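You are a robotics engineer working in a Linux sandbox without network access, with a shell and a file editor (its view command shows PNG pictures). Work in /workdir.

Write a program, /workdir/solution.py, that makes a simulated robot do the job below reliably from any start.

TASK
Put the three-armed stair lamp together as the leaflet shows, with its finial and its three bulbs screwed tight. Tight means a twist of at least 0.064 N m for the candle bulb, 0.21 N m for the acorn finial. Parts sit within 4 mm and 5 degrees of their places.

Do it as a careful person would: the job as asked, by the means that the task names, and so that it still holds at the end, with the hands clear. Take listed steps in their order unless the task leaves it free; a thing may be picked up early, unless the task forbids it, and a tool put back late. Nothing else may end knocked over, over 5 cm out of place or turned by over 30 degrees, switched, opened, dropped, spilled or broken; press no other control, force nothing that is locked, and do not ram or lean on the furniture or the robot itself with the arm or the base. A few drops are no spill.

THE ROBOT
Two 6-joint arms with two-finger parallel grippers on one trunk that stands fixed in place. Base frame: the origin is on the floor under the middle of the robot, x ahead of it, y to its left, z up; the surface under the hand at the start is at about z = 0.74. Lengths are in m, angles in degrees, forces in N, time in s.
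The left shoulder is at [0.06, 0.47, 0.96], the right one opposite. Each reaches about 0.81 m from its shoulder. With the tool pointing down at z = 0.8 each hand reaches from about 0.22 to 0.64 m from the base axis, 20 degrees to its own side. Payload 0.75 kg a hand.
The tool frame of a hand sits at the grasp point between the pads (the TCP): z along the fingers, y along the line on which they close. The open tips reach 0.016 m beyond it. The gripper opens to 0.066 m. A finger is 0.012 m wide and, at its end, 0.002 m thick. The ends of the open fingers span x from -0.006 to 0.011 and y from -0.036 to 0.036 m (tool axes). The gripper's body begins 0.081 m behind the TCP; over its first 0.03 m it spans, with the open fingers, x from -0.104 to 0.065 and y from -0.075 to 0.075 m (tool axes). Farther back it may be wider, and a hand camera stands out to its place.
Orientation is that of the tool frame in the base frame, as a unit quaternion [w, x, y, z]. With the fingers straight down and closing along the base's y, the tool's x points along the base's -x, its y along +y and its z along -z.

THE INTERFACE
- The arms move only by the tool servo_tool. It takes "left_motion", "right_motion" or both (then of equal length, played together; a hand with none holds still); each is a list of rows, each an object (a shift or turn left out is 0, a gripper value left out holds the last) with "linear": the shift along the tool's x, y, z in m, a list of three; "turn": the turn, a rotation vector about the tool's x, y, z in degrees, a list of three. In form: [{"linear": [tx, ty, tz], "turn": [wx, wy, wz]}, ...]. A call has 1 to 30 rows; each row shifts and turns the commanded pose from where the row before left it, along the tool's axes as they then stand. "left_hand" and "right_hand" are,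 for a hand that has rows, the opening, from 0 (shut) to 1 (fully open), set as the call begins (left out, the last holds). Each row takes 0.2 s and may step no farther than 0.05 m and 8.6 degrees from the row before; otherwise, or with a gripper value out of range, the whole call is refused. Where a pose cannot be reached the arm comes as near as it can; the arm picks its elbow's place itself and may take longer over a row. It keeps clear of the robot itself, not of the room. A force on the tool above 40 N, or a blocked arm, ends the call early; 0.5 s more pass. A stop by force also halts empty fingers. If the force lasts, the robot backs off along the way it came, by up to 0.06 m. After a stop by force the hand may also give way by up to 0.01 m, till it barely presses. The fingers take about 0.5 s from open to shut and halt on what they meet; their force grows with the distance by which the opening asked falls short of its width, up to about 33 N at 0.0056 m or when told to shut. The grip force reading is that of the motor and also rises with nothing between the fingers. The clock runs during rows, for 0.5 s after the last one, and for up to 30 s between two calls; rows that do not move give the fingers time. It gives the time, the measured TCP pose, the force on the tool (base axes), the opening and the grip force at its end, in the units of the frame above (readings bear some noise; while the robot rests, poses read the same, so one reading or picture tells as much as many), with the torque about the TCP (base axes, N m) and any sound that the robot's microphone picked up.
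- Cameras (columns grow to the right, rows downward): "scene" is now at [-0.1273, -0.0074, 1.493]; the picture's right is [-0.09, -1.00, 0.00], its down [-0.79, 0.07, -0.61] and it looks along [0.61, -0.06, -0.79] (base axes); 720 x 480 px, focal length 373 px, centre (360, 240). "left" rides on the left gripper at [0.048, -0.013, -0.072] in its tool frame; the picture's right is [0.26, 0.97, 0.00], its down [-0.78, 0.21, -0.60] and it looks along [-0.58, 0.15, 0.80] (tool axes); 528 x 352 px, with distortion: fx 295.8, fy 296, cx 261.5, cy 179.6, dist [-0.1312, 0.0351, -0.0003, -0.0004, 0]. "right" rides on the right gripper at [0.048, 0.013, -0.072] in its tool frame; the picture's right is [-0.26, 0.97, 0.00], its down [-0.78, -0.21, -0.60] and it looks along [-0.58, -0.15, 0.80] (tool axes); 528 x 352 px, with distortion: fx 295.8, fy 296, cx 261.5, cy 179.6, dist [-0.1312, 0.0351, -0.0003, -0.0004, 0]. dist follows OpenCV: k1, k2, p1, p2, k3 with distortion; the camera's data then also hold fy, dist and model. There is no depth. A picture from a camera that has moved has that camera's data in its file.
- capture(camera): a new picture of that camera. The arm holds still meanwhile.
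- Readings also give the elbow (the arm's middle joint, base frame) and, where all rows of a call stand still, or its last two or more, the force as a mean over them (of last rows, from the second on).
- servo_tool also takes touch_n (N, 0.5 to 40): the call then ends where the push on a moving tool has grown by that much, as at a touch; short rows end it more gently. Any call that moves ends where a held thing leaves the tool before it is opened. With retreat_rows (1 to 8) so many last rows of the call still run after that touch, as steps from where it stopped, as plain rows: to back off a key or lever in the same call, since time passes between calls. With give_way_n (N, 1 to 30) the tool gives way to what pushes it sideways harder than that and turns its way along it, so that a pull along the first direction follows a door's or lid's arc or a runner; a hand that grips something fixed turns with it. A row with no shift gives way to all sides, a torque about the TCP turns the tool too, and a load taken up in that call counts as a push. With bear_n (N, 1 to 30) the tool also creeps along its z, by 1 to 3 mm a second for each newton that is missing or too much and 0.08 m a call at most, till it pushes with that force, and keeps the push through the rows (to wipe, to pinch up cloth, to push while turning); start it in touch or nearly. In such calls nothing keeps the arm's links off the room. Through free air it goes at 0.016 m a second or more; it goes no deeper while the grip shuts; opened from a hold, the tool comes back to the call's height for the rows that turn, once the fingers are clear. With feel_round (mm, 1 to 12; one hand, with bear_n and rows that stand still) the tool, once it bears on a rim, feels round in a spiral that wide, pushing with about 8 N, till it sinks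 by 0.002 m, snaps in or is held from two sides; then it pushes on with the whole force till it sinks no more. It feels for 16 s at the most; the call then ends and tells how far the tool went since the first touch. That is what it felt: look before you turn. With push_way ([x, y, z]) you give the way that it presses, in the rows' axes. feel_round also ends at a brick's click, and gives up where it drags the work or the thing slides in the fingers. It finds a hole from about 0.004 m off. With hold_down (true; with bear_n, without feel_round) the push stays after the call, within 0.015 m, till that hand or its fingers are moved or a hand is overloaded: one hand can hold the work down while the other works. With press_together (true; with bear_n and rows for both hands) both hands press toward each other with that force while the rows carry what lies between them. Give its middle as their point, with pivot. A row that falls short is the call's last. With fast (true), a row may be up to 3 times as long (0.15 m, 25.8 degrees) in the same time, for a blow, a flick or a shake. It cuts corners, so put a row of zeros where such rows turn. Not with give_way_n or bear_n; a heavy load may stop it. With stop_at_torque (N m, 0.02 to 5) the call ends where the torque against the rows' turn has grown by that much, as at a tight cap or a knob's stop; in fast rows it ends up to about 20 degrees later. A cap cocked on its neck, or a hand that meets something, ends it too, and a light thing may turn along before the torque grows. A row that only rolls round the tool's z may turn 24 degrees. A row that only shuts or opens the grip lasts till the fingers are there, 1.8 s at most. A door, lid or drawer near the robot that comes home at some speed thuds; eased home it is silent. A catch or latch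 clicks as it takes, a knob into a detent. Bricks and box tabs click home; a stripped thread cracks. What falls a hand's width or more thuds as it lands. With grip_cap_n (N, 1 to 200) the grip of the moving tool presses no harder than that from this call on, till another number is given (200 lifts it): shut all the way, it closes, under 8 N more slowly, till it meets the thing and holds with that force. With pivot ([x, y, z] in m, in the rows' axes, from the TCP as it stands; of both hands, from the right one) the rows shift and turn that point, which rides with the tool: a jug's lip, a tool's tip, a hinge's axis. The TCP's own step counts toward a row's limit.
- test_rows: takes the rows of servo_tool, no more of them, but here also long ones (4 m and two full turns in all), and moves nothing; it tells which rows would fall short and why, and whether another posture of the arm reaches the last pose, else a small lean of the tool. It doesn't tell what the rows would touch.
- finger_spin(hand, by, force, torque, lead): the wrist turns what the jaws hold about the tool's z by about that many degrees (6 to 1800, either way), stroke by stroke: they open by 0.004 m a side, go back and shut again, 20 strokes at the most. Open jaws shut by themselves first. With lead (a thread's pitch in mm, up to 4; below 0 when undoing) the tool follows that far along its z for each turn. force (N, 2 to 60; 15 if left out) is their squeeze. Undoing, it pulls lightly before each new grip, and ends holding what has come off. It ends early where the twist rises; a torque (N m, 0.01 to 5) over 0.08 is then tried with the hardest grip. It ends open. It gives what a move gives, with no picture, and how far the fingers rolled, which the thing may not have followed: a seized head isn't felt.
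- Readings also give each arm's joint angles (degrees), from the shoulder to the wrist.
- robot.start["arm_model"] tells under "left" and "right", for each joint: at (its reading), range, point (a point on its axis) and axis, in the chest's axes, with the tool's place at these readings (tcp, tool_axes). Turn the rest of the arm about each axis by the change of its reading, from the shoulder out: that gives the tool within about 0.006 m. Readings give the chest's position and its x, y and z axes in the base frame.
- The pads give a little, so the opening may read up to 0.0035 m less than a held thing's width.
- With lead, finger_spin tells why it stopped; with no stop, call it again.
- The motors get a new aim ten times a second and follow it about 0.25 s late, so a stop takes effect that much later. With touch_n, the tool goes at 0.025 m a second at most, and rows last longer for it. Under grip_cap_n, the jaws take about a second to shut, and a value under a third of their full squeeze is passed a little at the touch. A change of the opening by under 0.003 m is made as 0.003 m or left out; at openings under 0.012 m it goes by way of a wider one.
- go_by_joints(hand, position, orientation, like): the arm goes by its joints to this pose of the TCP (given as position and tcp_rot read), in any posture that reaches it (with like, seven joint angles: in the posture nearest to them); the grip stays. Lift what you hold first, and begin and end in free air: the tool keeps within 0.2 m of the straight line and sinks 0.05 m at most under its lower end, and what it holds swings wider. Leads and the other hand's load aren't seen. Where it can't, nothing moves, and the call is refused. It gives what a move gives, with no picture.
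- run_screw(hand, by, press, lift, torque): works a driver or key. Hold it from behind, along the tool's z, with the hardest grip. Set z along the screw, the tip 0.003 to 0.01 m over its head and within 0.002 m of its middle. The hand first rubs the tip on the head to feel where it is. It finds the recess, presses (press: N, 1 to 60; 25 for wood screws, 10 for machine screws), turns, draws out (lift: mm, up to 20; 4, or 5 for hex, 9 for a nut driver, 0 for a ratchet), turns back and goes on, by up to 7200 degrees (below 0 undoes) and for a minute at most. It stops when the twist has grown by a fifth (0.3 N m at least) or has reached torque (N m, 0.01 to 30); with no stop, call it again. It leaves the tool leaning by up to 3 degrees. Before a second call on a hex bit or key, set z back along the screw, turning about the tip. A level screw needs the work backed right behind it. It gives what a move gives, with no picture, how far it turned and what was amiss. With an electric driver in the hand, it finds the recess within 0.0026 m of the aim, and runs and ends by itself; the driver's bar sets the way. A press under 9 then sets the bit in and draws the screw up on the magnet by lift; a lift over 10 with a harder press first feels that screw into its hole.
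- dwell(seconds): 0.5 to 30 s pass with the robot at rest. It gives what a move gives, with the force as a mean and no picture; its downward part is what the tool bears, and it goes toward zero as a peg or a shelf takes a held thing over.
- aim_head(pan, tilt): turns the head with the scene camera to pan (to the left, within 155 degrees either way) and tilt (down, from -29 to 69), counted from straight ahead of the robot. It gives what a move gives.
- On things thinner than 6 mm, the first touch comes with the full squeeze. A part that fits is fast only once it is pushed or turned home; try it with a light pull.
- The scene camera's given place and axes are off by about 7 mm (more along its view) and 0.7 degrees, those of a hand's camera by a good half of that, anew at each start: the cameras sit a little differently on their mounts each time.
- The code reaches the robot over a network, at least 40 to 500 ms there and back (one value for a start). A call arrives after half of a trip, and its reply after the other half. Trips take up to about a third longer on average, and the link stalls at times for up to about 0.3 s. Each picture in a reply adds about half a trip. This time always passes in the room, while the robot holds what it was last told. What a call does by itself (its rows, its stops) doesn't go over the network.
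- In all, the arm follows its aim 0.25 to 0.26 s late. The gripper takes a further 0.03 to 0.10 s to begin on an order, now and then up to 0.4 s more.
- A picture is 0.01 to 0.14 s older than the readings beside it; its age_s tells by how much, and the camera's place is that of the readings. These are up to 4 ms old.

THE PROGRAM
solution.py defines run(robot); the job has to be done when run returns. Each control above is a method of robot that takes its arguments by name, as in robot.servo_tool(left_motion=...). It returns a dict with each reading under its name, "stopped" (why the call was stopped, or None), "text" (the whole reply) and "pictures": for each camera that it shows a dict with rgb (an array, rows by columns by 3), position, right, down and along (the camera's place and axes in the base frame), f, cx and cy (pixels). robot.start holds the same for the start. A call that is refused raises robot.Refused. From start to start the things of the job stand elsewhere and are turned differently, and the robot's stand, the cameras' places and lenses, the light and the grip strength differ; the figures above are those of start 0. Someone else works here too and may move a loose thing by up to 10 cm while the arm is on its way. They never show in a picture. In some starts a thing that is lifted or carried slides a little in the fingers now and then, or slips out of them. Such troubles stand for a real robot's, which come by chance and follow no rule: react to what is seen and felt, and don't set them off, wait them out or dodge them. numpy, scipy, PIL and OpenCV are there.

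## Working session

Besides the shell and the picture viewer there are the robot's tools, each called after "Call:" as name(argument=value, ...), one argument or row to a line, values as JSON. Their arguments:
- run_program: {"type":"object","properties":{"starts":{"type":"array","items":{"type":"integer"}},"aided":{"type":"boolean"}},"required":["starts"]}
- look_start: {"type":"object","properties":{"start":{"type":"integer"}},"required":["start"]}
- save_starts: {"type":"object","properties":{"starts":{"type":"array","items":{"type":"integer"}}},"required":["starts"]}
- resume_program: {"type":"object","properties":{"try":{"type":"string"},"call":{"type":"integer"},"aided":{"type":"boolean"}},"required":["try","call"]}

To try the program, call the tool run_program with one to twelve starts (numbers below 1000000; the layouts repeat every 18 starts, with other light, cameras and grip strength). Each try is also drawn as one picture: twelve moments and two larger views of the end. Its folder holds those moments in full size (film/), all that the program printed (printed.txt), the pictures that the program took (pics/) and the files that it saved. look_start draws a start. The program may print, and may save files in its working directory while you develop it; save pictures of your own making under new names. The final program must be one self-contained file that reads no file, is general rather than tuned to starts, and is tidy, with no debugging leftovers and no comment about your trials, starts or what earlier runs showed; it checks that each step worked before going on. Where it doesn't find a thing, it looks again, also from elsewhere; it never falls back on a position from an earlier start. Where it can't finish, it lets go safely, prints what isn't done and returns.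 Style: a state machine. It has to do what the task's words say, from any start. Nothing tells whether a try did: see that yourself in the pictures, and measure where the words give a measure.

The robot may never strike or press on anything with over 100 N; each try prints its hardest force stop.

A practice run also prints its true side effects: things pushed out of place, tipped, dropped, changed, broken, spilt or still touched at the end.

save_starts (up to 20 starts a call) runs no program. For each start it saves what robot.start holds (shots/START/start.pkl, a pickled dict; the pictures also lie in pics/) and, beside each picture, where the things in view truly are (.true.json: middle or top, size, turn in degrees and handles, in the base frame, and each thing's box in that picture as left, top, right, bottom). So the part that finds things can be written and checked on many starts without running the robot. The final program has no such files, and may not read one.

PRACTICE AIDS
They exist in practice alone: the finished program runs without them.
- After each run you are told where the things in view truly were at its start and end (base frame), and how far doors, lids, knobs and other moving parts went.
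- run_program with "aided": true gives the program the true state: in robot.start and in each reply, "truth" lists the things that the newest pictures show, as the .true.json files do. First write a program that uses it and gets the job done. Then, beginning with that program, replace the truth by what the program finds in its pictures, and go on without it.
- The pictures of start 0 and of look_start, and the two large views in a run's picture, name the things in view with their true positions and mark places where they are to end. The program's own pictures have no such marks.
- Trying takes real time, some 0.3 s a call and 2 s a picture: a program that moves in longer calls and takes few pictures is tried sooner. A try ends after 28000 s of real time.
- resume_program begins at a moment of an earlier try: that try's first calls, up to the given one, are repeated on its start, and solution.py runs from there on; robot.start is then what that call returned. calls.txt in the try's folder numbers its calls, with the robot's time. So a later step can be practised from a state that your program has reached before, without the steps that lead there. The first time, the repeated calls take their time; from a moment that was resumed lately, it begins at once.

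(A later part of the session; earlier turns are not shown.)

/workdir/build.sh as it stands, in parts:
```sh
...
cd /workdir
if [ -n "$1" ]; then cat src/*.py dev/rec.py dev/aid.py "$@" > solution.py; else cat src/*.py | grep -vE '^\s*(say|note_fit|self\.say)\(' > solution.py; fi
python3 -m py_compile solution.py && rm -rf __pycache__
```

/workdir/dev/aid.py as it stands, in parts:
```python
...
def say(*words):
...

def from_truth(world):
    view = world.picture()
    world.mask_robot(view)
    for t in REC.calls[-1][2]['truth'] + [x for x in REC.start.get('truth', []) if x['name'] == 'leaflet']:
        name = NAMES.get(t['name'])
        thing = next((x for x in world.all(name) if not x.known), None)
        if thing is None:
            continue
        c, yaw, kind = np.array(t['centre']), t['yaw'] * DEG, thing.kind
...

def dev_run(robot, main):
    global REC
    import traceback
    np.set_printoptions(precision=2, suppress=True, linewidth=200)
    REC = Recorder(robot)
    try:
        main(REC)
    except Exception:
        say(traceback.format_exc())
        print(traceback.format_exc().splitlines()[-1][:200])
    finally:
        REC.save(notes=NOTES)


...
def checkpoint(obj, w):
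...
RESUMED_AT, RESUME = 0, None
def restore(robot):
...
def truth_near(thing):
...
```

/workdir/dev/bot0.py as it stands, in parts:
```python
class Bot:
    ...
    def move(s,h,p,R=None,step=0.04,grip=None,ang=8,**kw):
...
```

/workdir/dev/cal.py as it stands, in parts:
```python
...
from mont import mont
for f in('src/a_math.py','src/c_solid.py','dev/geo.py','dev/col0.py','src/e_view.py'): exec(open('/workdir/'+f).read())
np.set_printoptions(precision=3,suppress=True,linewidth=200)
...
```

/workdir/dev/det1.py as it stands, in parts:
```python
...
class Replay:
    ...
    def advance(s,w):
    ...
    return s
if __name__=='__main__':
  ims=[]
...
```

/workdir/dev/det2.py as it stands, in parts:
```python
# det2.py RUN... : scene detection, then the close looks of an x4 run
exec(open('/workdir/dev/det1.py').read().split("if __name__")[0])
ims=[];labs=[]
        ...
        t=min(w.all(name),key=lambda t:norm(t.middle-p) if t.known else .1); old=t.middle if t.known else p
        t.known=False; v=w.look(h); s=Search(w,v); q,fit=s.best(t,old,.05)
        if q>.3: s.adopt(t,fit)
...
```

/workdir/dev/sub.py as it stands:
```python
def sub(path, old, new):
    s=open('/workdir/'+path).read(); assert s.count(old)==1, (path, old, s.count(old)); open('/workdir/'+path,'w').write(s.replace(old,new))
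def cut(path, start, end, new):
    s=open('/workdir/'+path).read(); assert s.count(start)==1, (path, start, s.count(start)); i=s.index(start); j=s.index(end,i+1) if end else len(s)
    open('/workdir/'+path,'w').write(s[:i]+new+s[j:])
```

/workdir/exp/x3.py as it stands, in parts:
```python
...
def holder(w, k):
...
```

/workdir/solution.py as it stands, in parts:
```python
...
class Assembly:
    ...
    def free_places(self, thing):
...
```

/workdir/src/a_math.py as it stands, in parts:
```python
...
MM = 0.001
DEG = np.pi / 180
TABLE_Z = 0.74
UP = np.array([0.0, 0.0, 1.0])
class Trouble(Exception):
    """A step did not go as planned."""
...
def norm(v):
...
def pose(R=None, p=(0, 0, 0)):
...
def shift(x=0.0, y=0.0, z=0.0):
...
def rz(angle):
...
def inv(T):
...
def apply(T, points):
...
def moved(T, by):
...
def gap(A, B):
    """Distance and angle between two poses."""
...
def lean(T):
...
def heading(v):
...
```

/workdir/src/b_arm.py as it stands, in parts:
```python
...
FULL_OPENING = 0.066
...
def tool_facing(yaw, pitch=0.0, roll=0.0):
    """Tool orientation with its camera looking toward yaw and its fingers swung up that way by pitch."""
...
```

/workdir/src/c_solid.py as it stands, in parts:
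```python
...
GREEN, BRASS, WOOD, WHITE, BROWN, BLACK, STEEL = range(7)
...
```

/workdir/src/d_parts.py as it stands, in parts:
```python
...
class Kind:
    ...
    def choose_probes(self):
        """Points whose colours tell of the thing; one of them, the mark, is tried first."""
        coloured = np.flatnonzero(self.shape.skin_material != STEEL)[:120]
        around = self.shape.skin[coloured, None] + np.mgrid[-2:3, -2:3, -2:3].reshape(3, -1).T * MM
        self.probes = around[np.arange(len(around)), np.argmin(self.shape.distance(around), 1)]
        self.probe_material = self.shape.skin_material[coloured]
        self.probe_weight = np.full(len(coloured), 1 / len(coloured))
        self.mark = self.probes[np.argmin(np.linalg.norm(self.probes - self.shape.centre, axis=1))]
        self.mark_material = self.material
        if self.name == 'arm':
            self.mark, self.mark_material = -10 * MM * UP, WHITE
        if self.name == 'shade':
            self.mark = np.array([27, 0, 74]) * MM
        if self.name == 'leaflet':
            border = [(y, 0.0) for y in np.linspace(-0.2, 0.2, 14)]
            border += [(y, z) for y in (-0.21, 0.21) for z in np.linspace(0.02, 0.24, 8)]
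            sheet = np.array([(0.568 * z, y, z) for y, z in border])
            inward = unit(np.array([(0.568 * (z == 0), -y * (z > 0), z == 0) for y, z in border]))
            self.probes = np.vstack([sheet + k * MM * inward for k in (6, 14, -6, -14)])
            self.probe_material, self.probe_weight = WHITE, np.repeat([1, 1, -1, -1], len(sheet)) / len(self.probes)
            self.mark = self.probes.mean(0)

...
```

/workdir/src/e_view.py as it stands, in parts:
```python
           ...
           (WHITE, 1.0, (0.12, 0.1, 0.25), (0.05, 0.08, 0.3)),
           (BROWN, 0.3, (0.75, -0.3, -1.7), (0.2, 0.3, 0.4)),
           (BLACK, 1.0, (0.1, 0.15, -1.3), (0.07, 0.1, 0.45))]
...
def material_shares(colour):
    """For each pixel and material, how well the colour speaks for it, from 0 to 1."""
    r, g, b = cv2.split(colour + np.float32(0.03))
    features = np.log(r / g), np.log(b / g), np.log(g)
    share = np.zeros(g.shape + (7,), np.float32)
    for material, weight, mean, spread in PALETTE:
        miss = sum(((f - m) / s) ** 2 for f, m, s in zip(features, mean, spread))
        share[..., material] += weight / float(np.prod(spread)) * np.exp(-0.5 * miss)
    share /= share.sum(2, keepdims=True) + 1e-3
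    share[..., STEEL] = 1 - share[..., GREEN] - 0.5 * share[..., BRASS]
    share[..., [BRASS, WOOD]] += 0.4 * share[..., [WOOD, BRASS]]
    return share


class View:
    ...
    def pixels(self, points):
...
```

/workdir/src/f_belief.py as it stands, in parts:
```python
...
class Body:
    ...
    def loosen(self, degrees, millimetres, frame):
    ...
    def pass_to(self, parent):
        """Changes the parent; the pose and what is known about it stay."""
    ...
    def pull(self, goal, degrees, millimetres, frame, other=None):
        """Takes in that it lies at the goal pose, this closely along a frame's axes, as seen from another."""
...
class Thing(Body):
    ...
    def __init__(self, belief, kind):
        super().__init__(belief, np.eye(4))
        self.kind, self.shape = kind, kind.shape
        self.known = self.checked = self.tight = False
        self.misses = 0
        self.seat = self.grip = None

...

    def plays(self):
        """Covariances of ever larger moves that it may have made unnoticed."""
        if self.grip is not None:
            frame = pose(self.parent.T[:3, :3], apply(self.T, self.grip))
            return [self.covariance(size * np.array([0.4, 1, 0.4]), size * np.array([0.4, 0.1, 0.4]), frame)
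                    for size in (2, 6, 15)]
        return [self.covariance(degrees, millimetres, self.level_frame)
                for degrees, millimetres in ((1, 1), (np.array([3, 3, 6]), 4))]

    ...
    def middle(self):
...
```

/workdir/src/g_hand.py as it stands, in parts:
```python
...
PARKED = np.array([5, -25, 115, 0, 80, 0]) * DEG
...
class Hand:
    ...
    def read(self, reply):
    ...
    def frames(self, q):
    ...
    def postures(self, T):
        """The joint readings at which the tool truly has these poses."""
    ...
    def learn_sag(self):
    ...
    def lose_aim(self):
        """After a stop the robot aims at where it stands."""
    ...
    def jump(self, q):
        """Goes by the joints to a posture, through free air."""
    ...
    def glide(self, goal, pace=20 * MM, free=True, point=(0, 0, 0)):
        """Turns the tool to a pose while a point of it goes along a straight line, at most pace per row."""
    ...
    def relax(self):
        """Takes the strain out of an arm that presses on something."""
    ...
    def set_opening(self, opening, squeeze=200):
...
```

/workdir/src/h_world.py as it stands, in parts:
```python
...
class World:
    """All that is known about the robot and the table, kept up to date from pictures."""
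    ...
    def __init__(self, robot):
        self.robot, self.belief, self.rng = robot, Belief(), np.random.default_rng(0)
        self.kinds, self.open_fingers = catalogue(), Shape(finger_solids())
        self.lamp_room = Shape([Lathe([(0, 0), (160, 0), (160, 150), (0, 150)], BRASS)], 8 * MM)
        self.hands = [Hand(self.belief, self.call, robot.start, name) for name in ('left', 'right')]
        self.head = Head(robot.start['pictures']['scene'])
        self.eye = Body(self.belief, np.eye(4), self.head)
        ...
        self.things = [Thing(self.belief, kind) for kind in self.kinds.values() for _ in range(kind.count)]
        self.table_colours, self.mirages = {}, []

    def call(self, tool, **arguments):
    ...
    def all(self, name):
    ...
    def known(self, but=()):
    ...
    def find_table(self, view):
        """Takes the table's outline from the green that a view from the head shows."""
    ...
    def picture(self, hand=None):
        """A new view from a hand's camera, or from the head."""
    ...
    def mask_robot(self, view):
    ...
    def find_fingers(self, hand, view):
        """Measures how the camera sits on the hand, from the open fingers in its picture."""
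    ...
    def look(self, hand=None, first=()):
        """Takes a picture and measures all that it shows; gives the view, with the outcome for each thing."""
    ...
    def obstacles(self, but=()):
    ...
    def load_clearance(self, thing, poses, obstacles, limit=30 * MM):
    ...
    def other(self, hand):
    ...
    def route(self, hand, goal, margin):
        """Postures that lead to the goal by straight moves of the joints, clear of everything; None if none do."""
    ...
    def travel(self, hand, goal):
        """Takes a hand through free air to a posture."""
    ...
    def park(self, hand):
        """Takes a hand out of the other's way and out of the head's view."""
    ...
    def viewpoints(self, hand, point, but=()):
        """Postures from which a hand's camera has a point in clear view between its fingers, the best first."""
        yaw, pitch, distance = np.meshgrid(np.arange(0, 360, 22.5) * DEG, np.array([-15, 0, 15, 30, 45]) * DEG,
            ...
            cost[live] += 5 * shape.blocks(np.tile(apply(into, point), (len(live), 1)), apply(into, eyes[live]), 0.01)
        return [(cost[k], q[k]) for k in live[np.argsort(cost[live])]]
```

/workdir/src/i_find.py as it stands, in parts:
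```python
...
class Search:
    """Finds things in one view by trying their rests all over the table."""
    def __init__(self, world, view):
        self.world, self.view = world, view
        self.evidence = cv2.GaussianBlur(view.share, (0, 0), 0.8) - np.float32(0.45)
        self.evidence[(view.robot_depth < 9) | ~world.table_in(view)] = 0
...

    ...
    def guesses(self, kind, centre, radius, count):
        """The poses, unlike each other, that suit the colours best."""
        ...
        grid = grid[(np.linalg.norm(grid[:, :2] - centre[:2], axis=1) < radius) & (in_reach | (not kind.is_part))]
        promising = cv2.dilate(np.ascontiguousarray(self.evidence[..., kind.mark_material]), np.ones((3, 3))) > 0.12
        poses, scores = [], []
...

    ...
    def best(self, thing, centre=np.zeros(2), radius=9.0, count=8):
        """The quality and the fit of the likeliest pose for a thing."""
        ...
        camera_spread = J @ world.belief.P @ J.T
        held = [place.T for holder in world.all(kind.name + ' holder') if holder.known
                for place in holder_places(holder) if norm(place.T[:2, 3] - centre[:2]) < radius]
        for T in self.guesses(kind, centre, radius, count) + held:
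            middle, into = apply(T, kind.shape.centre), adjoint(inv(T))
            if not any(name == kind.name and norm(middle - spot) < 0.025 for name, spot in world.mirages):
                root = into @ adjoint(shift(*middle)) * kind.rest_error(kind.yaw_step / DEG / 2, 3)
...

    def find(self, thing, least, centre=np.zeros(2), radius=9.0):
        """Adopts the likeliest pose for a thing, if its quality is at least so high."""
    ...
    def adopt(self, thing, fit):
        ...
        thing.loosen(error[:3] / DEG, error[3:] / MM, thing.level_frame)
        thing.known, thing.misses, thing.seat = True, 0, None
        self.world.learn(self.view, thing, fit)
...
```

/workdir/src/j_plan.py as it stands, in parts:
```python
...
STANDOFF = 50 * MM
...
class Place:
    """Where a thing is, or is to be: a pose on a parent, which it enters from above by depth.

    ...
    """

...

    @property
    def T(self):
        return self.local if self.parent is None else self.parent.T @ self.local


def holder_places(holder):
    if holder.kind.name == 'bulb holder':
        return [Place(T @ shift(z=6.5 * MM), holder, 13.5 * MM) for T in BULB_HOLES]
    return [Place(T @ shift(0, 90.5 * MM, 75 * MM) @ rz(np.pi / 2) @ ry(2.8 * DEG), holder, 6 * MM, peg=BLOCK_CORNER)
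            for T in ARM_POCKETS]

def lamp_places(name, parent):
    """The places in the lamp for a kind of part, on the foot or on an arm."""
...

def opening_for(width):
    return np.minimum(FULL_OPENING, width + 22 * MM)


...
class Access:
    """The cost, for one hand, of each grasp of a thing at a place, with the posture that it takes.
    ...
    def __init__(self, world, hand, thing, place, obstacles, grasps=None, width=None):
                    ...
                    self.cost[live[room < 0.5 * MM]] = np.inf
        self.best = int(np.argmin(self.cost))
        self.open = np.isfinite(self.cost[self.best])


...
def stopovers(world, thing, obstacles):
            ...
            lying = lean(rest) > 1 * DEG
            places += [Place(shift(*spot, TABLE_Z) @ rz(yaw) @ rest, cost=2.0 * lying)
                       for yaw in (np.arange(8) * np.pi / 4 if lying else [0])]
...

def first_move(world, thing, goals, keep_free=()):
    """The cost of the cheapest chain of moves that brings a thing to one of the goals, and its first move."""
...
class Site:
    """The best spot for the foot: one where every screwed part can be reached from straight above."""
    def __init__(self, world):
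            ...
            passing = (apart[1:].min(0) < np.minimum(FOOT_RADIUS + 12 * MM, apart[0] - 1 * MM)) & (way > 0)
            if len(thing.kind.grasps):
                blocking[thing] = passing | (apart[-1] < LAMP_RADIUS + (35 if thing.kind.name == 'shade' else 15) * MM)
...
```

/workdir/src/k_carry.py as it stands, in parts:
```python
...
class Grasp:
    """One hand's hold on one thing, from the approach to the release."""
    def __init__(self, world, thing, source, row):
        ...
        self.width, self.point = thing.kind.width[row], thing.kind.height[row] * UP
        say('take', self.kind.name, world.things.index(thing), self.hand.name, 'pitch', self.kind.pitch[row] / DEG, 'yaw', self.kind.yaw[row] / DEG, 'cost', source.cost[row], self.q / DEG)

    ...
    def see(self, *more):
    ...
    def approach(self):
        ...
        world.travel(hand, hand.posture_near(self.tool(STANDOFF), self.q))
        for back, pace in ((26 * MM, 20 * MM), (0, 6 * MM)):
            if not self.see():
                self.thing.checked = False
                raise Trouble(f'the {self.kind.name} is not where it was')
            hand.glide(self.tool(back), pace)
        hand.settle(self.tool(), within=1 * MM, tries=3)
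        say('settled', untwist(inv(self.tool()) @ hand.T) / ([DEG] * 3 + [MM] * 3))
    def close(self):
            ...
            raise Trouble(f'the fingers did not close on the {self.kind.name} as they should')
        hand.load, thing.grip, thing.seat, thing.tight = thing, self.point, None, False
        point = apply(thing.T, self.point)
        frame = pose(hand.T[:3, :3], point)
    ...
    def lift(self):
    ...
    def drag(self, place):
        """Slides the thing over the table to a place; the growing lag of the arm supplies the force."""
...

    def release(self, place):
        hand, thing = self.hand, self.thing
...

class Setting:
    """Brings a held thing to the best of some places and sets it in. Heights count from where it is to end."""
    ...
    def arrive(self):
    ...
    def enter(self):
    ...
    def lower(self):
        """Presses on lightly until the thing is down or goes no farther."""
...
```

```bash
cd /workdir && python3 - <<'E'
exec(open('/workdir/dev/sub.py').read())
sub('src/d_parts.py',"""        self.mark_material = self.material
        if self.name == 'arm':
            self.mark, self.mark_material = -10 * MM * UP, WHITE
        if self.name == 'shade':
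            self.mark = np.array([27, 0, 74]) * MM
""","""        if self.name in ('arm', 'shade'):
            self.mark = np.array([-88, 0, -35] if self.name == 'arm' else [27, 0, 74]) * MM
""")
sub('src/i_find.py',"kind.mark_material]), np.ones((3, 3))) > 0.12","kind.material]), np.ones((3, 3))) > 0.05")
sub('src/i_find.py',"cv2.GaussianBlur(view.share, (0, 0), 0.8) - np.float32(0.45)","view.share - np.float32(0.45)")
sub('dev/det2.py',"s.best(t,old,.05)","s.best(t,old,.09 if name=='arm' else .06)")
E
(timeout 560 python3 dev/det2.py 012_start{18,20,21,24,25} > tmp/o1 & timeout 560  python3 dev/det2.py 012_start{26,28,29,32,33} > tmp/o2; wait; cat tmp/o1 tmp/o2 | sed -E 's/\|[0-9.]+//g; s/(bulb|fini|cove|foot) (1\.0|0\.[89])[0-9]+\/[0-9]+ //g')
```

```text
012_start18 scene leaf ? arm  12 bulb 16 foot 15 shad 20 shad 22 shad 20 arm 10[3,3] arm 14[1,-2] arm 15[3,2] cove 10 bulb 14 bulb 13 bulb 11 colu 8 fini 13
   close arm 0.89/7[2,2] colu 0.87/3 arm 0.90/11[1,1] arm 0.77/9[1,-1] shad 0.64/8 shad 0.92/7 shad 0.78/3 52s
012_start20 scene leaf ? arm  3 bulb ? foot 2 shad 4 shad 4 shad 4 arm 3[-0,2] arm 10[-0,1] arm 4[-1,3] cove 2 bulb 5 bulb 4 bulb 1 colu 21 fini 9
   close colu 0.85/3 arm 0.91/4[-1,1] arm 0.75/4[0,1] arm 0.83/5[0,0] shad 0.61/3 shad 0.63/4 shad 0.51/16 48s
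012_start21 scene leaf ? arm  4 bulb 7 foot 4 shad 7 shad 11 shad 11 arm 4[0,0] arm 5[1,2] arm 3[1,0] cove 4 bulb 4 bulb 9 bulb 9 colu 6 fini 6
   close arm 0.80/8[1,2] colu 0.88/4 arm 0.78/3[0,-1] arm 0.79/3[-0,-1] shad 0.62/4 shad 0.64/4 shad 0.59/2 48s
012_start24 scene leaf ? arm  7 bulb 3 foot 5 shad 15 shad 2 shad 1 arm 9[1,2] arm 10[0,-1] arm 6[-0,1] cove 8 bulb 7 bulb 1 bulb 2 colu 8 fini 8
   close arm 0.80/8[0,-1] arm 0.91/5[0,0] colu 0.87/8 arm 0.66/7[-0,-1] shad 0.58/1 shad 0.66/2 shad 0.61/2 41s
012_start25 scene leaf ? arm  6 bulb ? foot 5 shad 2 shad 3 shad 3 arm 6[2,1] arm 7[-1,3] arm 5[-1,2] cove 4 bulb 5 bulb 6 bulb 3 colu 25 fini 7
   close arm 0.80/9[1,3] arm 0.82/5[1,1] colu 0.94/4 arm 0.79/3[-0,0] shad 0.60/7 shad 0.59/9 shad 0.46/15 47s
012_start26 scene leaf ? arm  5 bulb 7 foot 4 shad 5 shad 7 shad 7 arm 16[-1,-1] arm 4[0,1] arm 8[-1,-5] cove 6 bulb 8 bulb 8 bulb 4 colu 6 fini 7
   close arm 0.55/10[-5,-0] colu 0.80/3 arm 0.78/1[-0,-0] arm 0.79/2[-0,-0] shad 0.61/3 shad 0.66/3 shad 0.61/4 56s
012_start28 scene leaf ? arm  11 bulb 13 foot 14 shad 16 shad 16 shad 35 arm 14[-0,2] arm 9[1,1] arm 20[-0,3] cove 11 bulb 12 bulb 11 bulb 11 colu - fini 9
   close arm 0.82/11[1,1] arm 0.84/16[0,1] arm 0.77/16[0,1] colu 0.92/17 shad 0.00/- shad 0.94/9 shad 0.25/- 49s
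012_start29 scene leaf ? arm  1 bulb 3 foot 2 shad 4 shad 3 shad 4 arm 20[-0,-0] arm 5[0,2] arm 19[-1,-1] cove 1 bulb 5 bulb 4 bulb 3 colu 2 fini 5
   close arm 0.77/4[0,-1] arm 0.79/3[-0,-0] arm 0.77/3[-1,0] colu 0.76/0 shad 0.59/2 shad 0.57/4 shad 0.55/2 49s
012_start32 scene leaf ? arm  8 bulb 8 foot 9 shad 9 shad 6 shad 21 arm 10[1,1] arm 9[1,1] arm 14[-3,-6] cove 6 bulb 6 bulb 9 bulb 11 colu 8 fini 10
   close colu 0.83/8 arm 0.78/9[1,1] arm 0.79/8[1,-0] arm 0.61/7[1,-1] shad 0.59/9 shad 0.65/3 shad 0.62/5 45s
012_start33 scene leaf ? arm  3 bulb 9 foot 8 shad 8 shad 11 shad 33 arm 2[0,2] arm 21[1,-1] arm 4[-1,-2] cove 3 bulb 14 bulb 7 bulb 10 colu 1 fini 7
   close colu 0.77/4 arm 0.76/6[1,0] arm 0.75/8[-0,0] arm 0.80/7[0,-1] shad 0.59/0 shad 0.70/1 shad 0.68/2 44s
```

```bash
cd /workdir && cat > tmp/d3.py <<'E'
exec(open('/workdir/dev/det1.py').read().split("if __name__")[0])
r=Replay('012_start28'); w=World(r); r.advance(w); v=w.picture(); w.mask_robot(v); w.find_table(v); s=Search(w,v)
for t in w.things[:4]: s.find(t,.4)
x,y=np.int32(v.pixels(np.array([.594,.137,.77])))
print(s.evidence[y-9:y+10:2,x-5:x+7,BROWN]); print(v.rgb[y,x-5:x+7].T, w.table_colours)
for t in w.things[4:]: s.find(t,.4)
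print(s.evidence[y,x-5:x+7,BROWN])
E
python3 tmp/d3.py
```

```text
[[-0.45 -0.45 -0.45 -0.45 -0.45 -0.45 -0.45 -0.45 -0.45 -0.45 -0.45 -0.45]
 [ 0.18  0.51  0.54  0.53  0.37 -0.44 -0.45 -0.45 -0.45 -0.45 -0.45 -0.45]
 [-0.42  0.34  0.42  0.37  0.16 -0.44 -0.45 -0.45 -0.45 -0.45 -0.45 -0.45]
 [-0.44 -0.01 -0.05  0.04  0.15 -0.29 -0.45 -0.45 -0.45 -0.45 -0.45 -0.45]
 [-0.44 -0.2  -0.15  0.01  0.01 -0.16 -0.45 -0.45 -0.45 -0.45 -0.45 -0.45]
 [-0.45 -0.44 -0.17  0.01  0.05 -0.12 -0.45 -0.45 -0.45 -0.45 -0.45 -0.45]
 [-0.45 -0.43  0.13  0.41  0.39  0.26 -0.2  -0.45 -0.45 -0.45 -0.45 -0.45]
 [-0.45 -0.45 -0.34  0.03 -0.2  -0.41 -0.45 -0.45 -0.45 -0.45 -0.45 -0.45]
 [-0.45 -0.45 -0.45 -0.45 -0.45 -0.45 -0.45 -0.45 -0.45 -0.45 -0.45 -0.45]
 [-0.45 -0.45 -0.45 -0.45 -0.45 -0.45 -0.45 -0.45 -0.45 -0.45 -0.45 -0.45]]
[[ 97  56  73  95  94  79  98 152 140 140 142 142]
 [ 94  35  38  47  48  41  78 153 153 157 158 157]
 [ 72  10   6  14  13   9  54 127 125 129 131 129]] {'scene': array([159., 176., 147.])}
[-0.45 -0.37 -0.2  -0.03 -0.04 -0.19 -0.45 -0.45 -0.45 -0.45 -0.45 -0.45]
```

```bash
cd /workdir && python3 - <<'E'
exec(open('/workdir/dev/sub.py').read())
sub('src/e_view.py',"(BROWN, 0.3, (0.75, -0.3, -1.7), (0.2, 0.3, 0.4))","(BROWN, 0.6, (0.78, -0.55, -1.5), (0.17, 0.4, 0.45))")
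sub('src/e_view.py',"""    return share

""","""    share[..., BRASS] += 0.4 * share[..., BROWN]
    return share

""")
E
python3 dev/lg.py 015_start22 62 72 -c -t | cut -c1-330 | grep -v capture; python3 dev/lg.py 015_start34 50 56 -f | cut -c1-200 | grep -E "finial"; python3 dev/ov.py 015_start34 "[56]" 1 1.3; grep -n "left the tool" -r runs/*/calls.txt | cut -c1-200
```

```text
63 > servo_tool left rows6 {} t85 p[499.2 121.1 850.8] F[-2.2  1.8  1. ] M[0.01 0.07 0.02] w29.9 g0  | time: 85.2
63 settled [-0.17 -0.09 -0.13  0.31 -0.02  0.34]
64 > servo_tool left rows7 {'left_hand': 0.0, 'grip_cap_n': 200} t88 p[499.5 120.8 850.8] F[-3.9  2.5  1.2] M[-0.07 -0.12 -0.04] w7.8 g28  | time: 87.5
64 grip 7.8 7.6
64 STATE slide_foot
64 drag [-172.14  -25.97   -0.  ] -5.88 [-3.9  2.5  1.2]
65 > servo_tool left rows8 {} t90 p[480.2 125.6 851. ] F[10.6 -3.  -3.5] M[0.04 0.07 0.02] w7.8 g28  | time: 89.9
66 drag [-153.66  -31.06   -0.  ] -6.09 [10.6 -3.  -3.5]
67 > servo_tool left rows9 {} t93 p[448.3 124.  850.7] F[ 9.6  0.  -2.7] M[-0.11 -0.08  0.  ] w7.8 g28  | time: 93.3
68 drag [-123.31  -28.94   -0.  ] -6.0 [ 9.6  0.  -2.7]
69 > servo_tool left rows9 {} t97 p[412.2 118.7 849.9] F[ 7.8  0.2 -3.6] M[-0.1  -0.02 -0.03] w7.8 g28  | time: 96.7
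70 drag [-90.45 -22.7   -0.  ] -4.07 [ 7.8  0.2 -3.6]
71 > servo_tool left rows9 {} t100 p[361.7  95.2 852.8] F[ 0.4 -0.5 -1.5] M[-0.02  0.01 -0.07] w0.0 g22 stopped in row 9 (left hand): the held thing left the tool; the commanded pose is now the measured one | time: 100.3
71 TROUBLE the left hand was stopped: stopped in row 9 (left hand): the held thing left the tool; the commanded pose is now the measured one
71 STATE recover
50 site [330. -60.] cost 10.42 False ['finial']
50 take finial 15 left pitch 90.0 yaw 0.0 cost 0.35 [ 58.93  53.4   62.26   2.5   64.98 -16.55]
56   fit finial#15 s0.48 n164 [ 1.   0.2 -1.2 -1.1  2.4  0.2] sig [0.2 0.2 1.3 0.7 0.7 0.6]
56 TROUBLE the finial is not where it was
['56 left']
```

View /workdir/tmp/a.png

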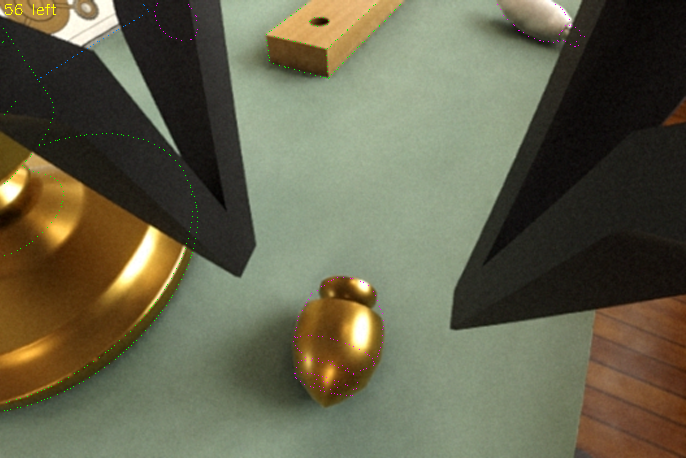

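```bash
cd /workdir && cat > src/l_job.py <<'E'


# ---------------------------------------------------------------- the job

class Assembly:
    """The job as a state machine: each state is a method that gives the next state, or None at the end."""

    STEPS = ('arm', 'cover', 'column', 'finial', 'bulb', 'shade')
    HEAD_AIMS = ((0, 50), (15, 55), (-15, 55))
    MOST_SETBACKS, MOST_STATES = 40, 700

    def __init__(self, robot):
        self.world = World(robot)
        self.foot = self.world.all('foot')[0]
        self.parts = [thing for thing in self.world.things if thing.kind.is_part]
        self.thing = self.move = self.grasp = self.setting = self.targets = None
        self.keep_free, self.sweep_points = [], []
        self.setbacks = self.surveys = 0
        self.reviewed = False

    def run(self, state):
        for _ in range(self.MOST_STATES):
            try:
                say('STATE', state.__name__)
                state = state()
            except Trouble as trouble:
                say('TROUBLE', trouble)
                print(f'Setback: {trouble}.')
                self.setbacks += 1
                state = self.recover if self.setbacks < self.MOST_SETBACKS else None
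            if state is None:
                break
        self.finish()

    # -- what is done

    @staticmethod
    def is_set(thing):
        """Whether a part sits in the lamp well enough for the next step."""
        if not thing.in_lamp:
            return False
        off = inv(thing.seat.T) @ thing.T
        if thing.kind.torque and not thing.tight:
            return off[2, 3] < thing.seat.depth + 2 * MM and lean(off) < 20 * DEG
        slack = 11 * MM if thing.kind.name == 'arm' else 3.5 * MM
        return off[2, 3] < slack and norm(off[:2, 3]) < 4.5 * MM and lean(off) < 6 * DEG

    def is_done(self, thing):
        return self.is_set(thing) and (thing.tight or not thing.kind.torque)

    def goals(self, thing):
        """The free places in the lamp for a part; those far from it come first, while the way there is open."""
        places = [place for place in free_places(self.world, thing) if place.in_lamp]
        apart = [norm(place.T[:2, 3] - thing.T[:2, 3]) for place in places]
        for place, distance in zip(places, apart):
            place.cost = 15 * (max(apart) - distance) * (thing.kind.name != 'arm')
        return places

    def stopovers(self, thing):
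        return stopovers(self.world, thing, self.world.obstacles(but=[thing]) + self.keep_free)

    # -- states that look

    def get_ready(self):
        for hand in self.world.hands:
            hand.jump(PARKED)
        self.survey()
        return self.calibrate

    def calibrate(self):
        """Lets each hand's camera see its own fingers and the table, which shows how the arm's readings err."""
        world = self.world
        for hand in world.hands:
            hand.set_opening(FULL_OPENING)
            for x, y, yaw, pitch in ((0.3, 0.3, -0.5, 0), (0.36, 0.16, -0.9, 0.2)):
                world.travel(hand, hand.postures(shift(x, y * hand.side, 1.0) @ tool_facing(yaw * hand.side, pitch))[0])
                world.find_fingers(hand, world.picture(hand))
                world.look(hand)
            world.park(hand)
        return self.choose_job

    def survey(self):
        """Looks from the head, with the arms out of the way, for all that is missing."""
        world = self.world
        for hand in world.hands:
            world.park(hand)
        pan, tilt = self.HEAD_AIMS[self.surveys % len(self.HEAD_AIMS)]
        world.call('aim_head', pan=pan, tilt=tilt)
        view = world.look()
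        if world.table_sides is None:
            world.find_table(view)
        self.surveys += 1
        search = Search(world, view)
        for thing in world.things:
            if not thing.known:
                search.find(thing, 0.45)
        lost = [thing for thing in self.parts if not thing.known]
        if not lost:
            return self.choose_job
        points = [np.array([x, y, TABLE_Z]) for x in (0.3, 0.46, 0.62) for y in np.arange(-0.5, 0.51, 0.2)]
        self.sweep_points = sorted(points, key=lambda point: norm(point - lost[0].middle))
        self.sweep_points[:0] = [(*thing.middle[:2], TABLE_Z) for thing in lost if thing.middle[2] > 0.5]
        return self.sweep

    def sweep(self):
        """Looks over the table with the hands' cameras, a stretch at a time, for the parts that are still missing."""
        lost = [thing for thing in self.parts if not thing.known]
        if not lost:
            return self.choose_job
        if not self.sweep_points:
            self.world.mirages = []
            self.setbacks += 8
            raise Trouble(f'the {lost[0].kind.name} is nowhere to be seen')
        point = np.array(self.sweep_points.pop(0))
        hand = self.world.go_and_see(point)
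        if hand:
            search = Search(self.world, self.world.look(hand))
            for thing in lost:
                search.find(thing, 0.55, point, 0.2)
        return self.sweep

    def inspect(self):
        """Makes sure from close by that a thing is there, and how it lies."""
        world, thing = self.world, self.thing
        where = thing.middle
        for attempt in range(2):
            hand = world.go_and_see(where, [thing], vary=attempt + thing.troubles)
            if hand is None:
                break
            thing.known = thing.seat is not None or not thing.kind.is_part
            view = world.look(hand, [thing])
            thing.known = bool(view.outcome.get(thing))
            if thing.known or any(Search(world, view).find(thing, 0.55, where, radius) for radius in (0.08, 0.2)):
                thing.checked = norm(thing.middle - where) < 0.05
                find_seat(world, thing)
                return self.choose_job
        thing.known, thing.seat = False, None
        world.mirages.append((thing.kind.name, where))
        return self.survey

    # -- states that decide

    def choose_job(self):
        world = self.world
        if not all(thing.known for thing in self.parts):
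            return self.survey
        doubtful = [thing for thing in world.known() if thing.doubtful]
        if doubtful:
            self.thing = min(doubtful, key=lambda thing: min(norm(thing.middle - h.T[:3, 3]) for h in world.hands))
            return self.inspect
        self.keep_free = []
        if not any(thing.in_lamp for thing in self.parts):
            site = Site(world)
            say('site', site.place.T[:2, 3] / MM, 'cost', site.cost, site.reached, [t.kind.name for t in site.in_the_way])
            self.keep_free = site.keep_free
            if site.in_the_way:
                return self.pick(site.in_the_way, self.stopovers)
            if not site.reached:
                return self.pick([self.foot], lambda foot: [site.place])
        for name in self.STEPS:
            undone = [thing for thing in world.all(name) if not self.is_done(thing)]
            for self.thing in filter(self.is_set, undone):
                return self.screw
            if undone:
                return self.pick(undone, self.goals)
        return None if self.reviewed else self.review

    def pick(self, things, goals_of):
        """Chooses the easiest of these things and the first move toward its goals."""
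        plans = [(*first_move(self.world, thing, goals_of(thing), self.keep_free), thing) for thing in things]
        cost, self.move, self.thing = min(plans, key=lambda plan: plan[0] + 3 * plan[2].troubles)
        if not np.isfinite(cost):
            self.thing.checked = False
            raise Trouble(f'there is no way to move the {self.thing.kind.name}')
        return self.take

    def review(self):
        """Has the outer parts of the finished lamp looked at once more."""
        self.reviewed = True
        for thing in self.world.all('shade') + self.world.all('finial'):
            thing.checked = False
        return self.choose_job

    # -- states that act

    def take(self):
        self.grasp = Grasp(self.world, self.thing, self.move.source, self.move.grasp)
        self.grasp.approach()
        self.grasp.close()
        self.targets = [self.move.target.place]
        if self.thing is self.foot:
            return self.slide_foot
        self.grasp.lift()
        return self.set_down

    def slide_foot(self):
        self.grasp.drag(self.targets[0])
        self.grasp.release()
        return self.choose_job

    def set_down(self):
        self.setting = Setting(self.grasp, self.targets)
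        self.setting.arrive()
        self.setting.enter()
        self.setting.lower()
        return self.let_go

    def let_go(self):
        self.grasp.release(self.setting.place.parent)
        if self.setting.place.in_lamp and not self.is_set(self.thing):
            raise Trouble(f'the {self.thing.kind.name} does not sit in its place')
        self.world.look()
        return self.choose_job

    def screw(self):
        self.grasp = Screwing(self.world, self.thing)
        self.grasp.approach()
        self.grasp.tighten()
        return self.choose_job

    # -- states that mend

    def recover(self):
        """Gets the hands into free air; a thing that is still held is put down where it can be taken anew."""
        self.world.call('dwell', seconds=0.5)
        if self.thing:
            self.thing.troubles += 1
        grasp = self.grasp
        if grasp and grasp.hand.load:
            if grasp.holds() and grasp.thing is not self.foot:
                return self.put_aside
            grasp.give_up()
        if grasp and not grasp.over:
            grasp.withdraw()
        return self.choose_job

    def put_aside(self):
        grasp = self.grasp
        grasp.rescues += 1
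        grasp.rise()
        if grasp.rescues > 1:
            self.targets = self.stopovers(grasp.thing) + [grasp.source]
        return self.set_down

    def finish(self):
        """Leaves nothing in the hands, takes them away, and tells what is not done."""
        for hand in self.world.hands:
            for step in (self.grasp.abandon if hand.load else None, lambda: self.world.park(hand)):
                try:
                    step and step()
                except Trouble as trouble:
                    print(f'Setback: {trouble}.')
        undone = [thing.kind.name for thing in self.parts if thing is not self.foot and not self.is_done(thing)]
        print('Not done: ' + ', '.join(undone) + '.' if undone else 'The lamp is together.')


def run(robot):
    job = Assembly(robot)
    job.run(job.get_ready)
E
python3 - <<'E'
exec(open('/workdir/dev/sub.py').read())
# belief
sub('src/f_belief.py',"        self.misses = 0\n","        self.misses = self.troubles = 0\n")
sub('src/f_belief.py',"""    def plays(self):""","""    @property
    def in_lamp(self):
        return self.known and self.seat is not None and self.seat.in_lamp

    @property
    def doubtful(self):
        \"\"\"Whether it needs a close look: a part that has had none, or a thing that pictures keep missing.\"\"\"
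        return (self.kind.is_part and not self.checked) or (self.misses >= 3 and not self.in_lamp)

    def plays(self):""")
# world
sub('src/h_world.py',"self.table_colours, self.mirages = {}, []","self.table_colours, self.table_sides, self.mirages = {}, None, []")
sub('src/h_world.py',"""        return [(cost[k], q[k]) for k in live[np.argsort(cost[live])]]
""","""        return [(cost[k], hand, q[k]) for k in live]

    def go_and_see(self, point, but=(), vary=0):
        \"\"\"Takes the camera that is best placed for it to a view of a point; gives its hand, or None.\"\"\"
        views = [view for hand in self.hands for view in self.viewpoints(hand, point, but)]
        views.sort(key=lambda view: view[0] + self.rng.uniform(0, 2 * min(vary, 3)))
        for _, hand, q in views[:4]:
            self.park(self.other(hand))
            if self.route(hand, q, 22 * MM):
                self.travel(hand, q)
                if hand.opening < FULL_OPENING - 4 * MM:
                    hand.set_opening(FULL_OPENING)
                return hand
        return None
""")
sub('src/h_world.py',"Postures from which a hand's camera has a point in clear view between its fingers, the best first.","Postures from which a hand's camera has a point in view between its fingers, as (cost, hand, posture).")
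# plan
sub('src/j_plan.py',"""        return self.local if self.parent is None else self.parent.T @ self.local

""","""        return self.local if self.parent is None else self.parent.T @ self.local

    @property
    def in_lamp(self):
        return self.parent is not None and self.parent.kind.is_part

""")
sub('src/j_plan.py',"""def opening_for(width):""","""def free_places(world, thing):
    \"\"\"The places for a thing, in the lamp and in its holder, that no other has taken.\"\"\"
    name = thing.kind.name
    places = [place for holder in world.all(name + ' holder') if holder.known for place in holder_places(holder)]
    if name in ('bulb', 'shade'):
        places += [place for arm in world.all('arm') if arm.in_lamp for place in lamp_places(name, arm)]
    elif name in ('arm', 'cover', 'column', 'finial'):
        places += [place for foot in world.all('foot') if foot.known for place in lamp_places(name, foot)]
    others = [other for other in world.all(name) if other.known and other is not thing]
    return [place for place in places if all(gap(place.T, other.T)[0] > 25 * MM for other in others)]


def find_seat(world, thing):
    \"\"\"Notes the place, if any, in which a thing is seen to stand, and lets it ride with that.\"\"\"
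    thing.seat = None
    for place in free_places(world, thing):
        off = inv(place.T) @ thing.T
        peg = apply(off, place.peg) - place.peg
        if norm(peg[:2]) < 12 * MM and -8 * MM < peg[2] < place.depth + 8 * MM and lean(off) < 25 * DEG:
            if thing.kind.is_round or abs(heading(off[:3, 0])) < 20 * DEG:
                thing.seat = place
    thing.pass_to(thing.seat.parent if thing.seat else None)


def opening_for(width):""")
sub('src/j_plan.py',"""        self.best = int(np.argmin(self.cost))""","""        self.cost += world.rng.uniform(0, min(thing.troubles, 3), len(grasps))
        self.best = int(np.argmin(self.cost))""")
cut('src/j_plan.py',"            places += [Place(shift(*spot, TABLE_Z) @ rz(yaw) @ rest, cost=2.0 * lying)","def first_move(","""            places += [Place(shift(*spot, TABLE_Z) @ rz(yaw) @ rest, cost=2.0 * lying + 6 * norm(spot - (0.38, 0)))
                       for yaw in (np.arange(8) * np.pi / 4 if lying else [0])]
    for place in free_places(world, thing):
        rest = [(shape, T) for shape, T in obstacles if shape is not place.parent.shape]
        if not place.in_lamp and world.load_clearance(thing, place.T[None], rest)[0] > 3 * MM:
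            place.cost = 1.0
            places.append(place)
    return places


""")
sub('src/j_plan.py',"if len(thing.kind.grasps):","if thing.kind.is_part:")
sub('src/i_find.py',"""        held = [place.T for holder in world.all(kind.name + ' holder') if holder.known
                for place in holder_places(holder) if norm(place.T[:2, 3] - centre[:2]) < radius]
        for T in self.guesses(kind, centre, radius, count) + held:""","""        likely = [T for T in [thing.T] + [place.T for place in free_places(world, thing)]
                  if norm(T[:2, 3] - centre[:2]) < radius and T[2, 3] > TABLE_Z - 5 * MM]
        for T in self.guesses(kind, centre, radius, count) + likely:""")
sub('src/i_find.py',"thing.known, thing.misses, thing.seat = True, 0, None","thing.known, thing.checked, thing.misses, thing.seat = True, False, 0, None")
sub('src/i_find.py',"if not any(name == kind.name and norm(middle - spot) < 0.025 for name, spot in world.mirages):","""mirages = world.mirages if self.view.camera is world.eye else []
            if not any(name == kind.name and norm(middle - spot) < 0.025 for name, spot in mirages):""")
# carry
sub('src/k_carry.py',"""        say('take',""","""        self.held, self.rescues, self.over = 0.0, 0, True
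        say('take',""")
sub('src/k_carry.py',"""        for back, pace in ((26 * MM, 20 * MM), (0, 6 * MM)):
            if not self.see():
                self.thing.checked = False
                raise Trouble(f'the {self.kind.name} is not where it was')
""","""        for back, pace in ((26 * MM, 20 * MM), (0, 6 * MM)):
            if not self.see():
                self.thing.checked = False
                raise Trouble(f'the {self.kind.name} is not where it was')
            self.over = False
""")
sub('src/k_carry.py',"        hand.load, thing.grip, thing.seat, thing.tight = thing, self.point, None, False\n","        hand.load, thing.grip, thing.seat, thing.tight, self.held = thing, self.point, None, False, hand.opening\n")
cut('src/k_carry.py',"    def release(self, place):","class Setting:","""    def holds(self):
        return self.hand.opening > self.held - 4 * MM

    def rise(self):
        \"\"\"Takes the held thing straight up until it is clear of all else.\"\"\"
        hand, thing = self.hand, self.thing
        for _ in range(6):
            if self.world.load_clearance(thing, thing.T[None], self.world.obstacles(but=[thing]))[0] > 15 * MM:
                break
            hand.glide(moved(hand.T, 20 * MM * UP), 5 * MM, free=False)
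        hand.learn_sag()

    def give_up(self, parent=None):
        \"\"\"From now on the thing does not go with the hand.\"\"\"
        thing = self.thing
        thing.pass_to(parent)
        self.hand.load = thing.grip = None
        thing.checked = False
        thing.loosen(1.5, 1.5, thing.level_frame)
        if thing.kind.name == 'foot':
            level = shift(*thing.T[:2, 3], TABLE_Z) @ rz(heading(thing.T[:3, 0]))
            thing.pull(level, (0.1, 0.1, 1e3), (1e3, 1e3, 0.1), shift(*thing.T[:3, 3]))

    def withdraw(self):
        \"\"\"Opens the fingers and backs away along them.\"\"\"
        self.hand.set_opening(opening_for(self.width))
        self.over = True
        self.hand.glide(self.hand.T @ shift(z=-STANDOFF), 10 * MM)

    def release(self, parent=None):
        thing = self.thing
        self.hand.relax()
        self.give_up(parent)
        self.withdraw()
        thing.checked = bool(self.see())
        find_seat(self.world, thing)
        say('released', thing.checked, thing.seat and (inv(thing.seat.T) @ thing.T)[:3, 3] / MM, lean(thing.T) / DEG, truth_near(thing))

    def abandon(self):
        \"\"\"Lowers the thing until it meets what is below it, and lets go.\"\"\"
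        hand, thing = self.hand, self.thing
        for _ in range(30):
            room = self.world.load_clearance(thing, thing.T[None], self.world.obstacles(but=[thing]))[0]
            if room < 1.5 * MM or not self.holds():
                break
            hand.glide(moved(hand.frames(hand.rest)[-1], -room * UP), 5 * MM, free=False)
        self.release()


class Screwing(Grasp):
    \"\"\"A hold from straight above on a part that stands on its thread.\"\"\"

    def __init__(self, world, thing):
        seat, kind = thing.seat, thing.kind
        place = Place(seat.local @ shift(z=(inv(seat.T) @ thing.T)[2, 3]), seat.parent)
        options = [Access(world, hand, thing, place, world.obstacles(but=[thing])) for hand in world.hands]
        for access in options:
            access.cost += np.where(kind.pitch == 0, np.nan_to_num(access.q[:, 5] / (60 * DEG)) ** 2, np.inf)
        access = min(options, key=lambda option: option.cost.min())
        if not np.isfinite(access.cost.min()):
            raise Trouble(f'no hand reaches the {kind.name} from above')
        super().__init__(world, thing, access, np.argmin(access.cost))
        self.seat, self.on_seat = seat, inv(seat.T) @ access.tools[np.argmin(access.cost)]
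        self.depth = self.point[2] - self.on_seat[2, 3] + place.T[2, 3] - seat.T[2, 3]

    @property
    def height(self):
        return (inv(self.seat.T) @ self.thing.T)[2, 3]

    def tool(self, back=0.0):
        return self.seat.T @ pose(self.on_seat[:3, :3], (self.height + self.point[2] - self.depth + back) * UP)

    def tighten(self):
        world, hand, thing, kind = self.world, self.hand, self.thing, self.kind
        for _ in range(6):
            r = world.call('finger_spin', hand=hand.name, by=720, force=30 if kind.name == 'finial' else 15, torque=kind.torque, lead=kind.lead)
            say('spin', [l for l in r['text'].split('\\n') if not l.startswith(('left_', 'right_', 'chest', 'head'))], hand.q / DEG, hand.T[:3, 3] / MM)
            hand.lose_aim()
            thing.loosen(2, (1, 1, 4), thing.level_frame)
            self.see(self.seat.parent)
            say('now', (inv(thing.seat.T) @ thing.T)[:3, 3] / MM, lean(thing.T) / DEG, truth_near(thing), truth_near(world.all('foot')[0]))
            if 'twist' in r['text']:
                break
        thing.tight = True
        self.withdraw()


""")
E
cat > exp/aided.py <<'E'
E
cat > exp/main.py <<'E'


_choose = Assembly.choose_job


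def choose_job(self):
    if not any(t.doubtful or not t.known for t in self.parts):
        checkpoint(self, self.world)
    return _choose(self)


Assembly.choose_job = choose_job
Assembly.MOST_SETBACKS = 8


def main(robot):
    job = restore(robot) if RESUME else Assembly(robot)
    job.run(job.choose_job if RESUME else job.get_ready)


def run(robot):
    dev_run(robot, main)
E
python3 - <<'E'
exec(open('/workdir/dev/sub.py').read())
cut('dev/aid.py',"def from_truth(world):","def dev_run(","")
E
./build.sh exp/main.py; python3 tmp/lay.py 0 2 3 5 | cut -c1-400
```

```text
0 foot(49,5); arm(45,46); shade(61,-27); arm(49,29); shade(71,-38); arm(61,32); shade(45,-44); cover(33,24); column(29,38); bulb(35,3,t86); bulb(33,-12,t86); bulb(33,-27,t86); finial(32,-21,t90); bulb holder(44,-25); arm holder(49,29); leaflet(70,3)
2 foot(50,7); arm(50,44); shade(32,-11); arm(51,30); shade(52,-21); arm(32,21); shade(58,-11); cover(34,41); column(36,51); bulb(36,-3,t86); bulb(30,-24,t86); bulb(30,8,t86); finial(58,-31,t90); bulb holder(44,-15); arm holder(49,28); leaflet(69,16)
3 foot(48,-6); arm(53,47); shade(59,-44); arm(50,31); shade(32,-21); arm(50,23); shade(47,-44); cover(39,11); column(36,35); bulb(33,-8,t86); bulb(61,-32,t86); bulb(33,-36,t86); finial(62,-24,t90); bulb holder(44,-25); arm holder(49,31)
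5 foot(51,11); arm(34,50); shade(55,-23); arm(49,50); shade(34,-34); arm(36,28); shade(66,-25); cover(32,15); column(39,37); bulb(35,-24,t86); bulb(41,-2,t86); bulb(55,-36,t86); finial(32,-10,t90); bulb holder(44,-20); arm holder(49,35); leaflet(70,11)
```

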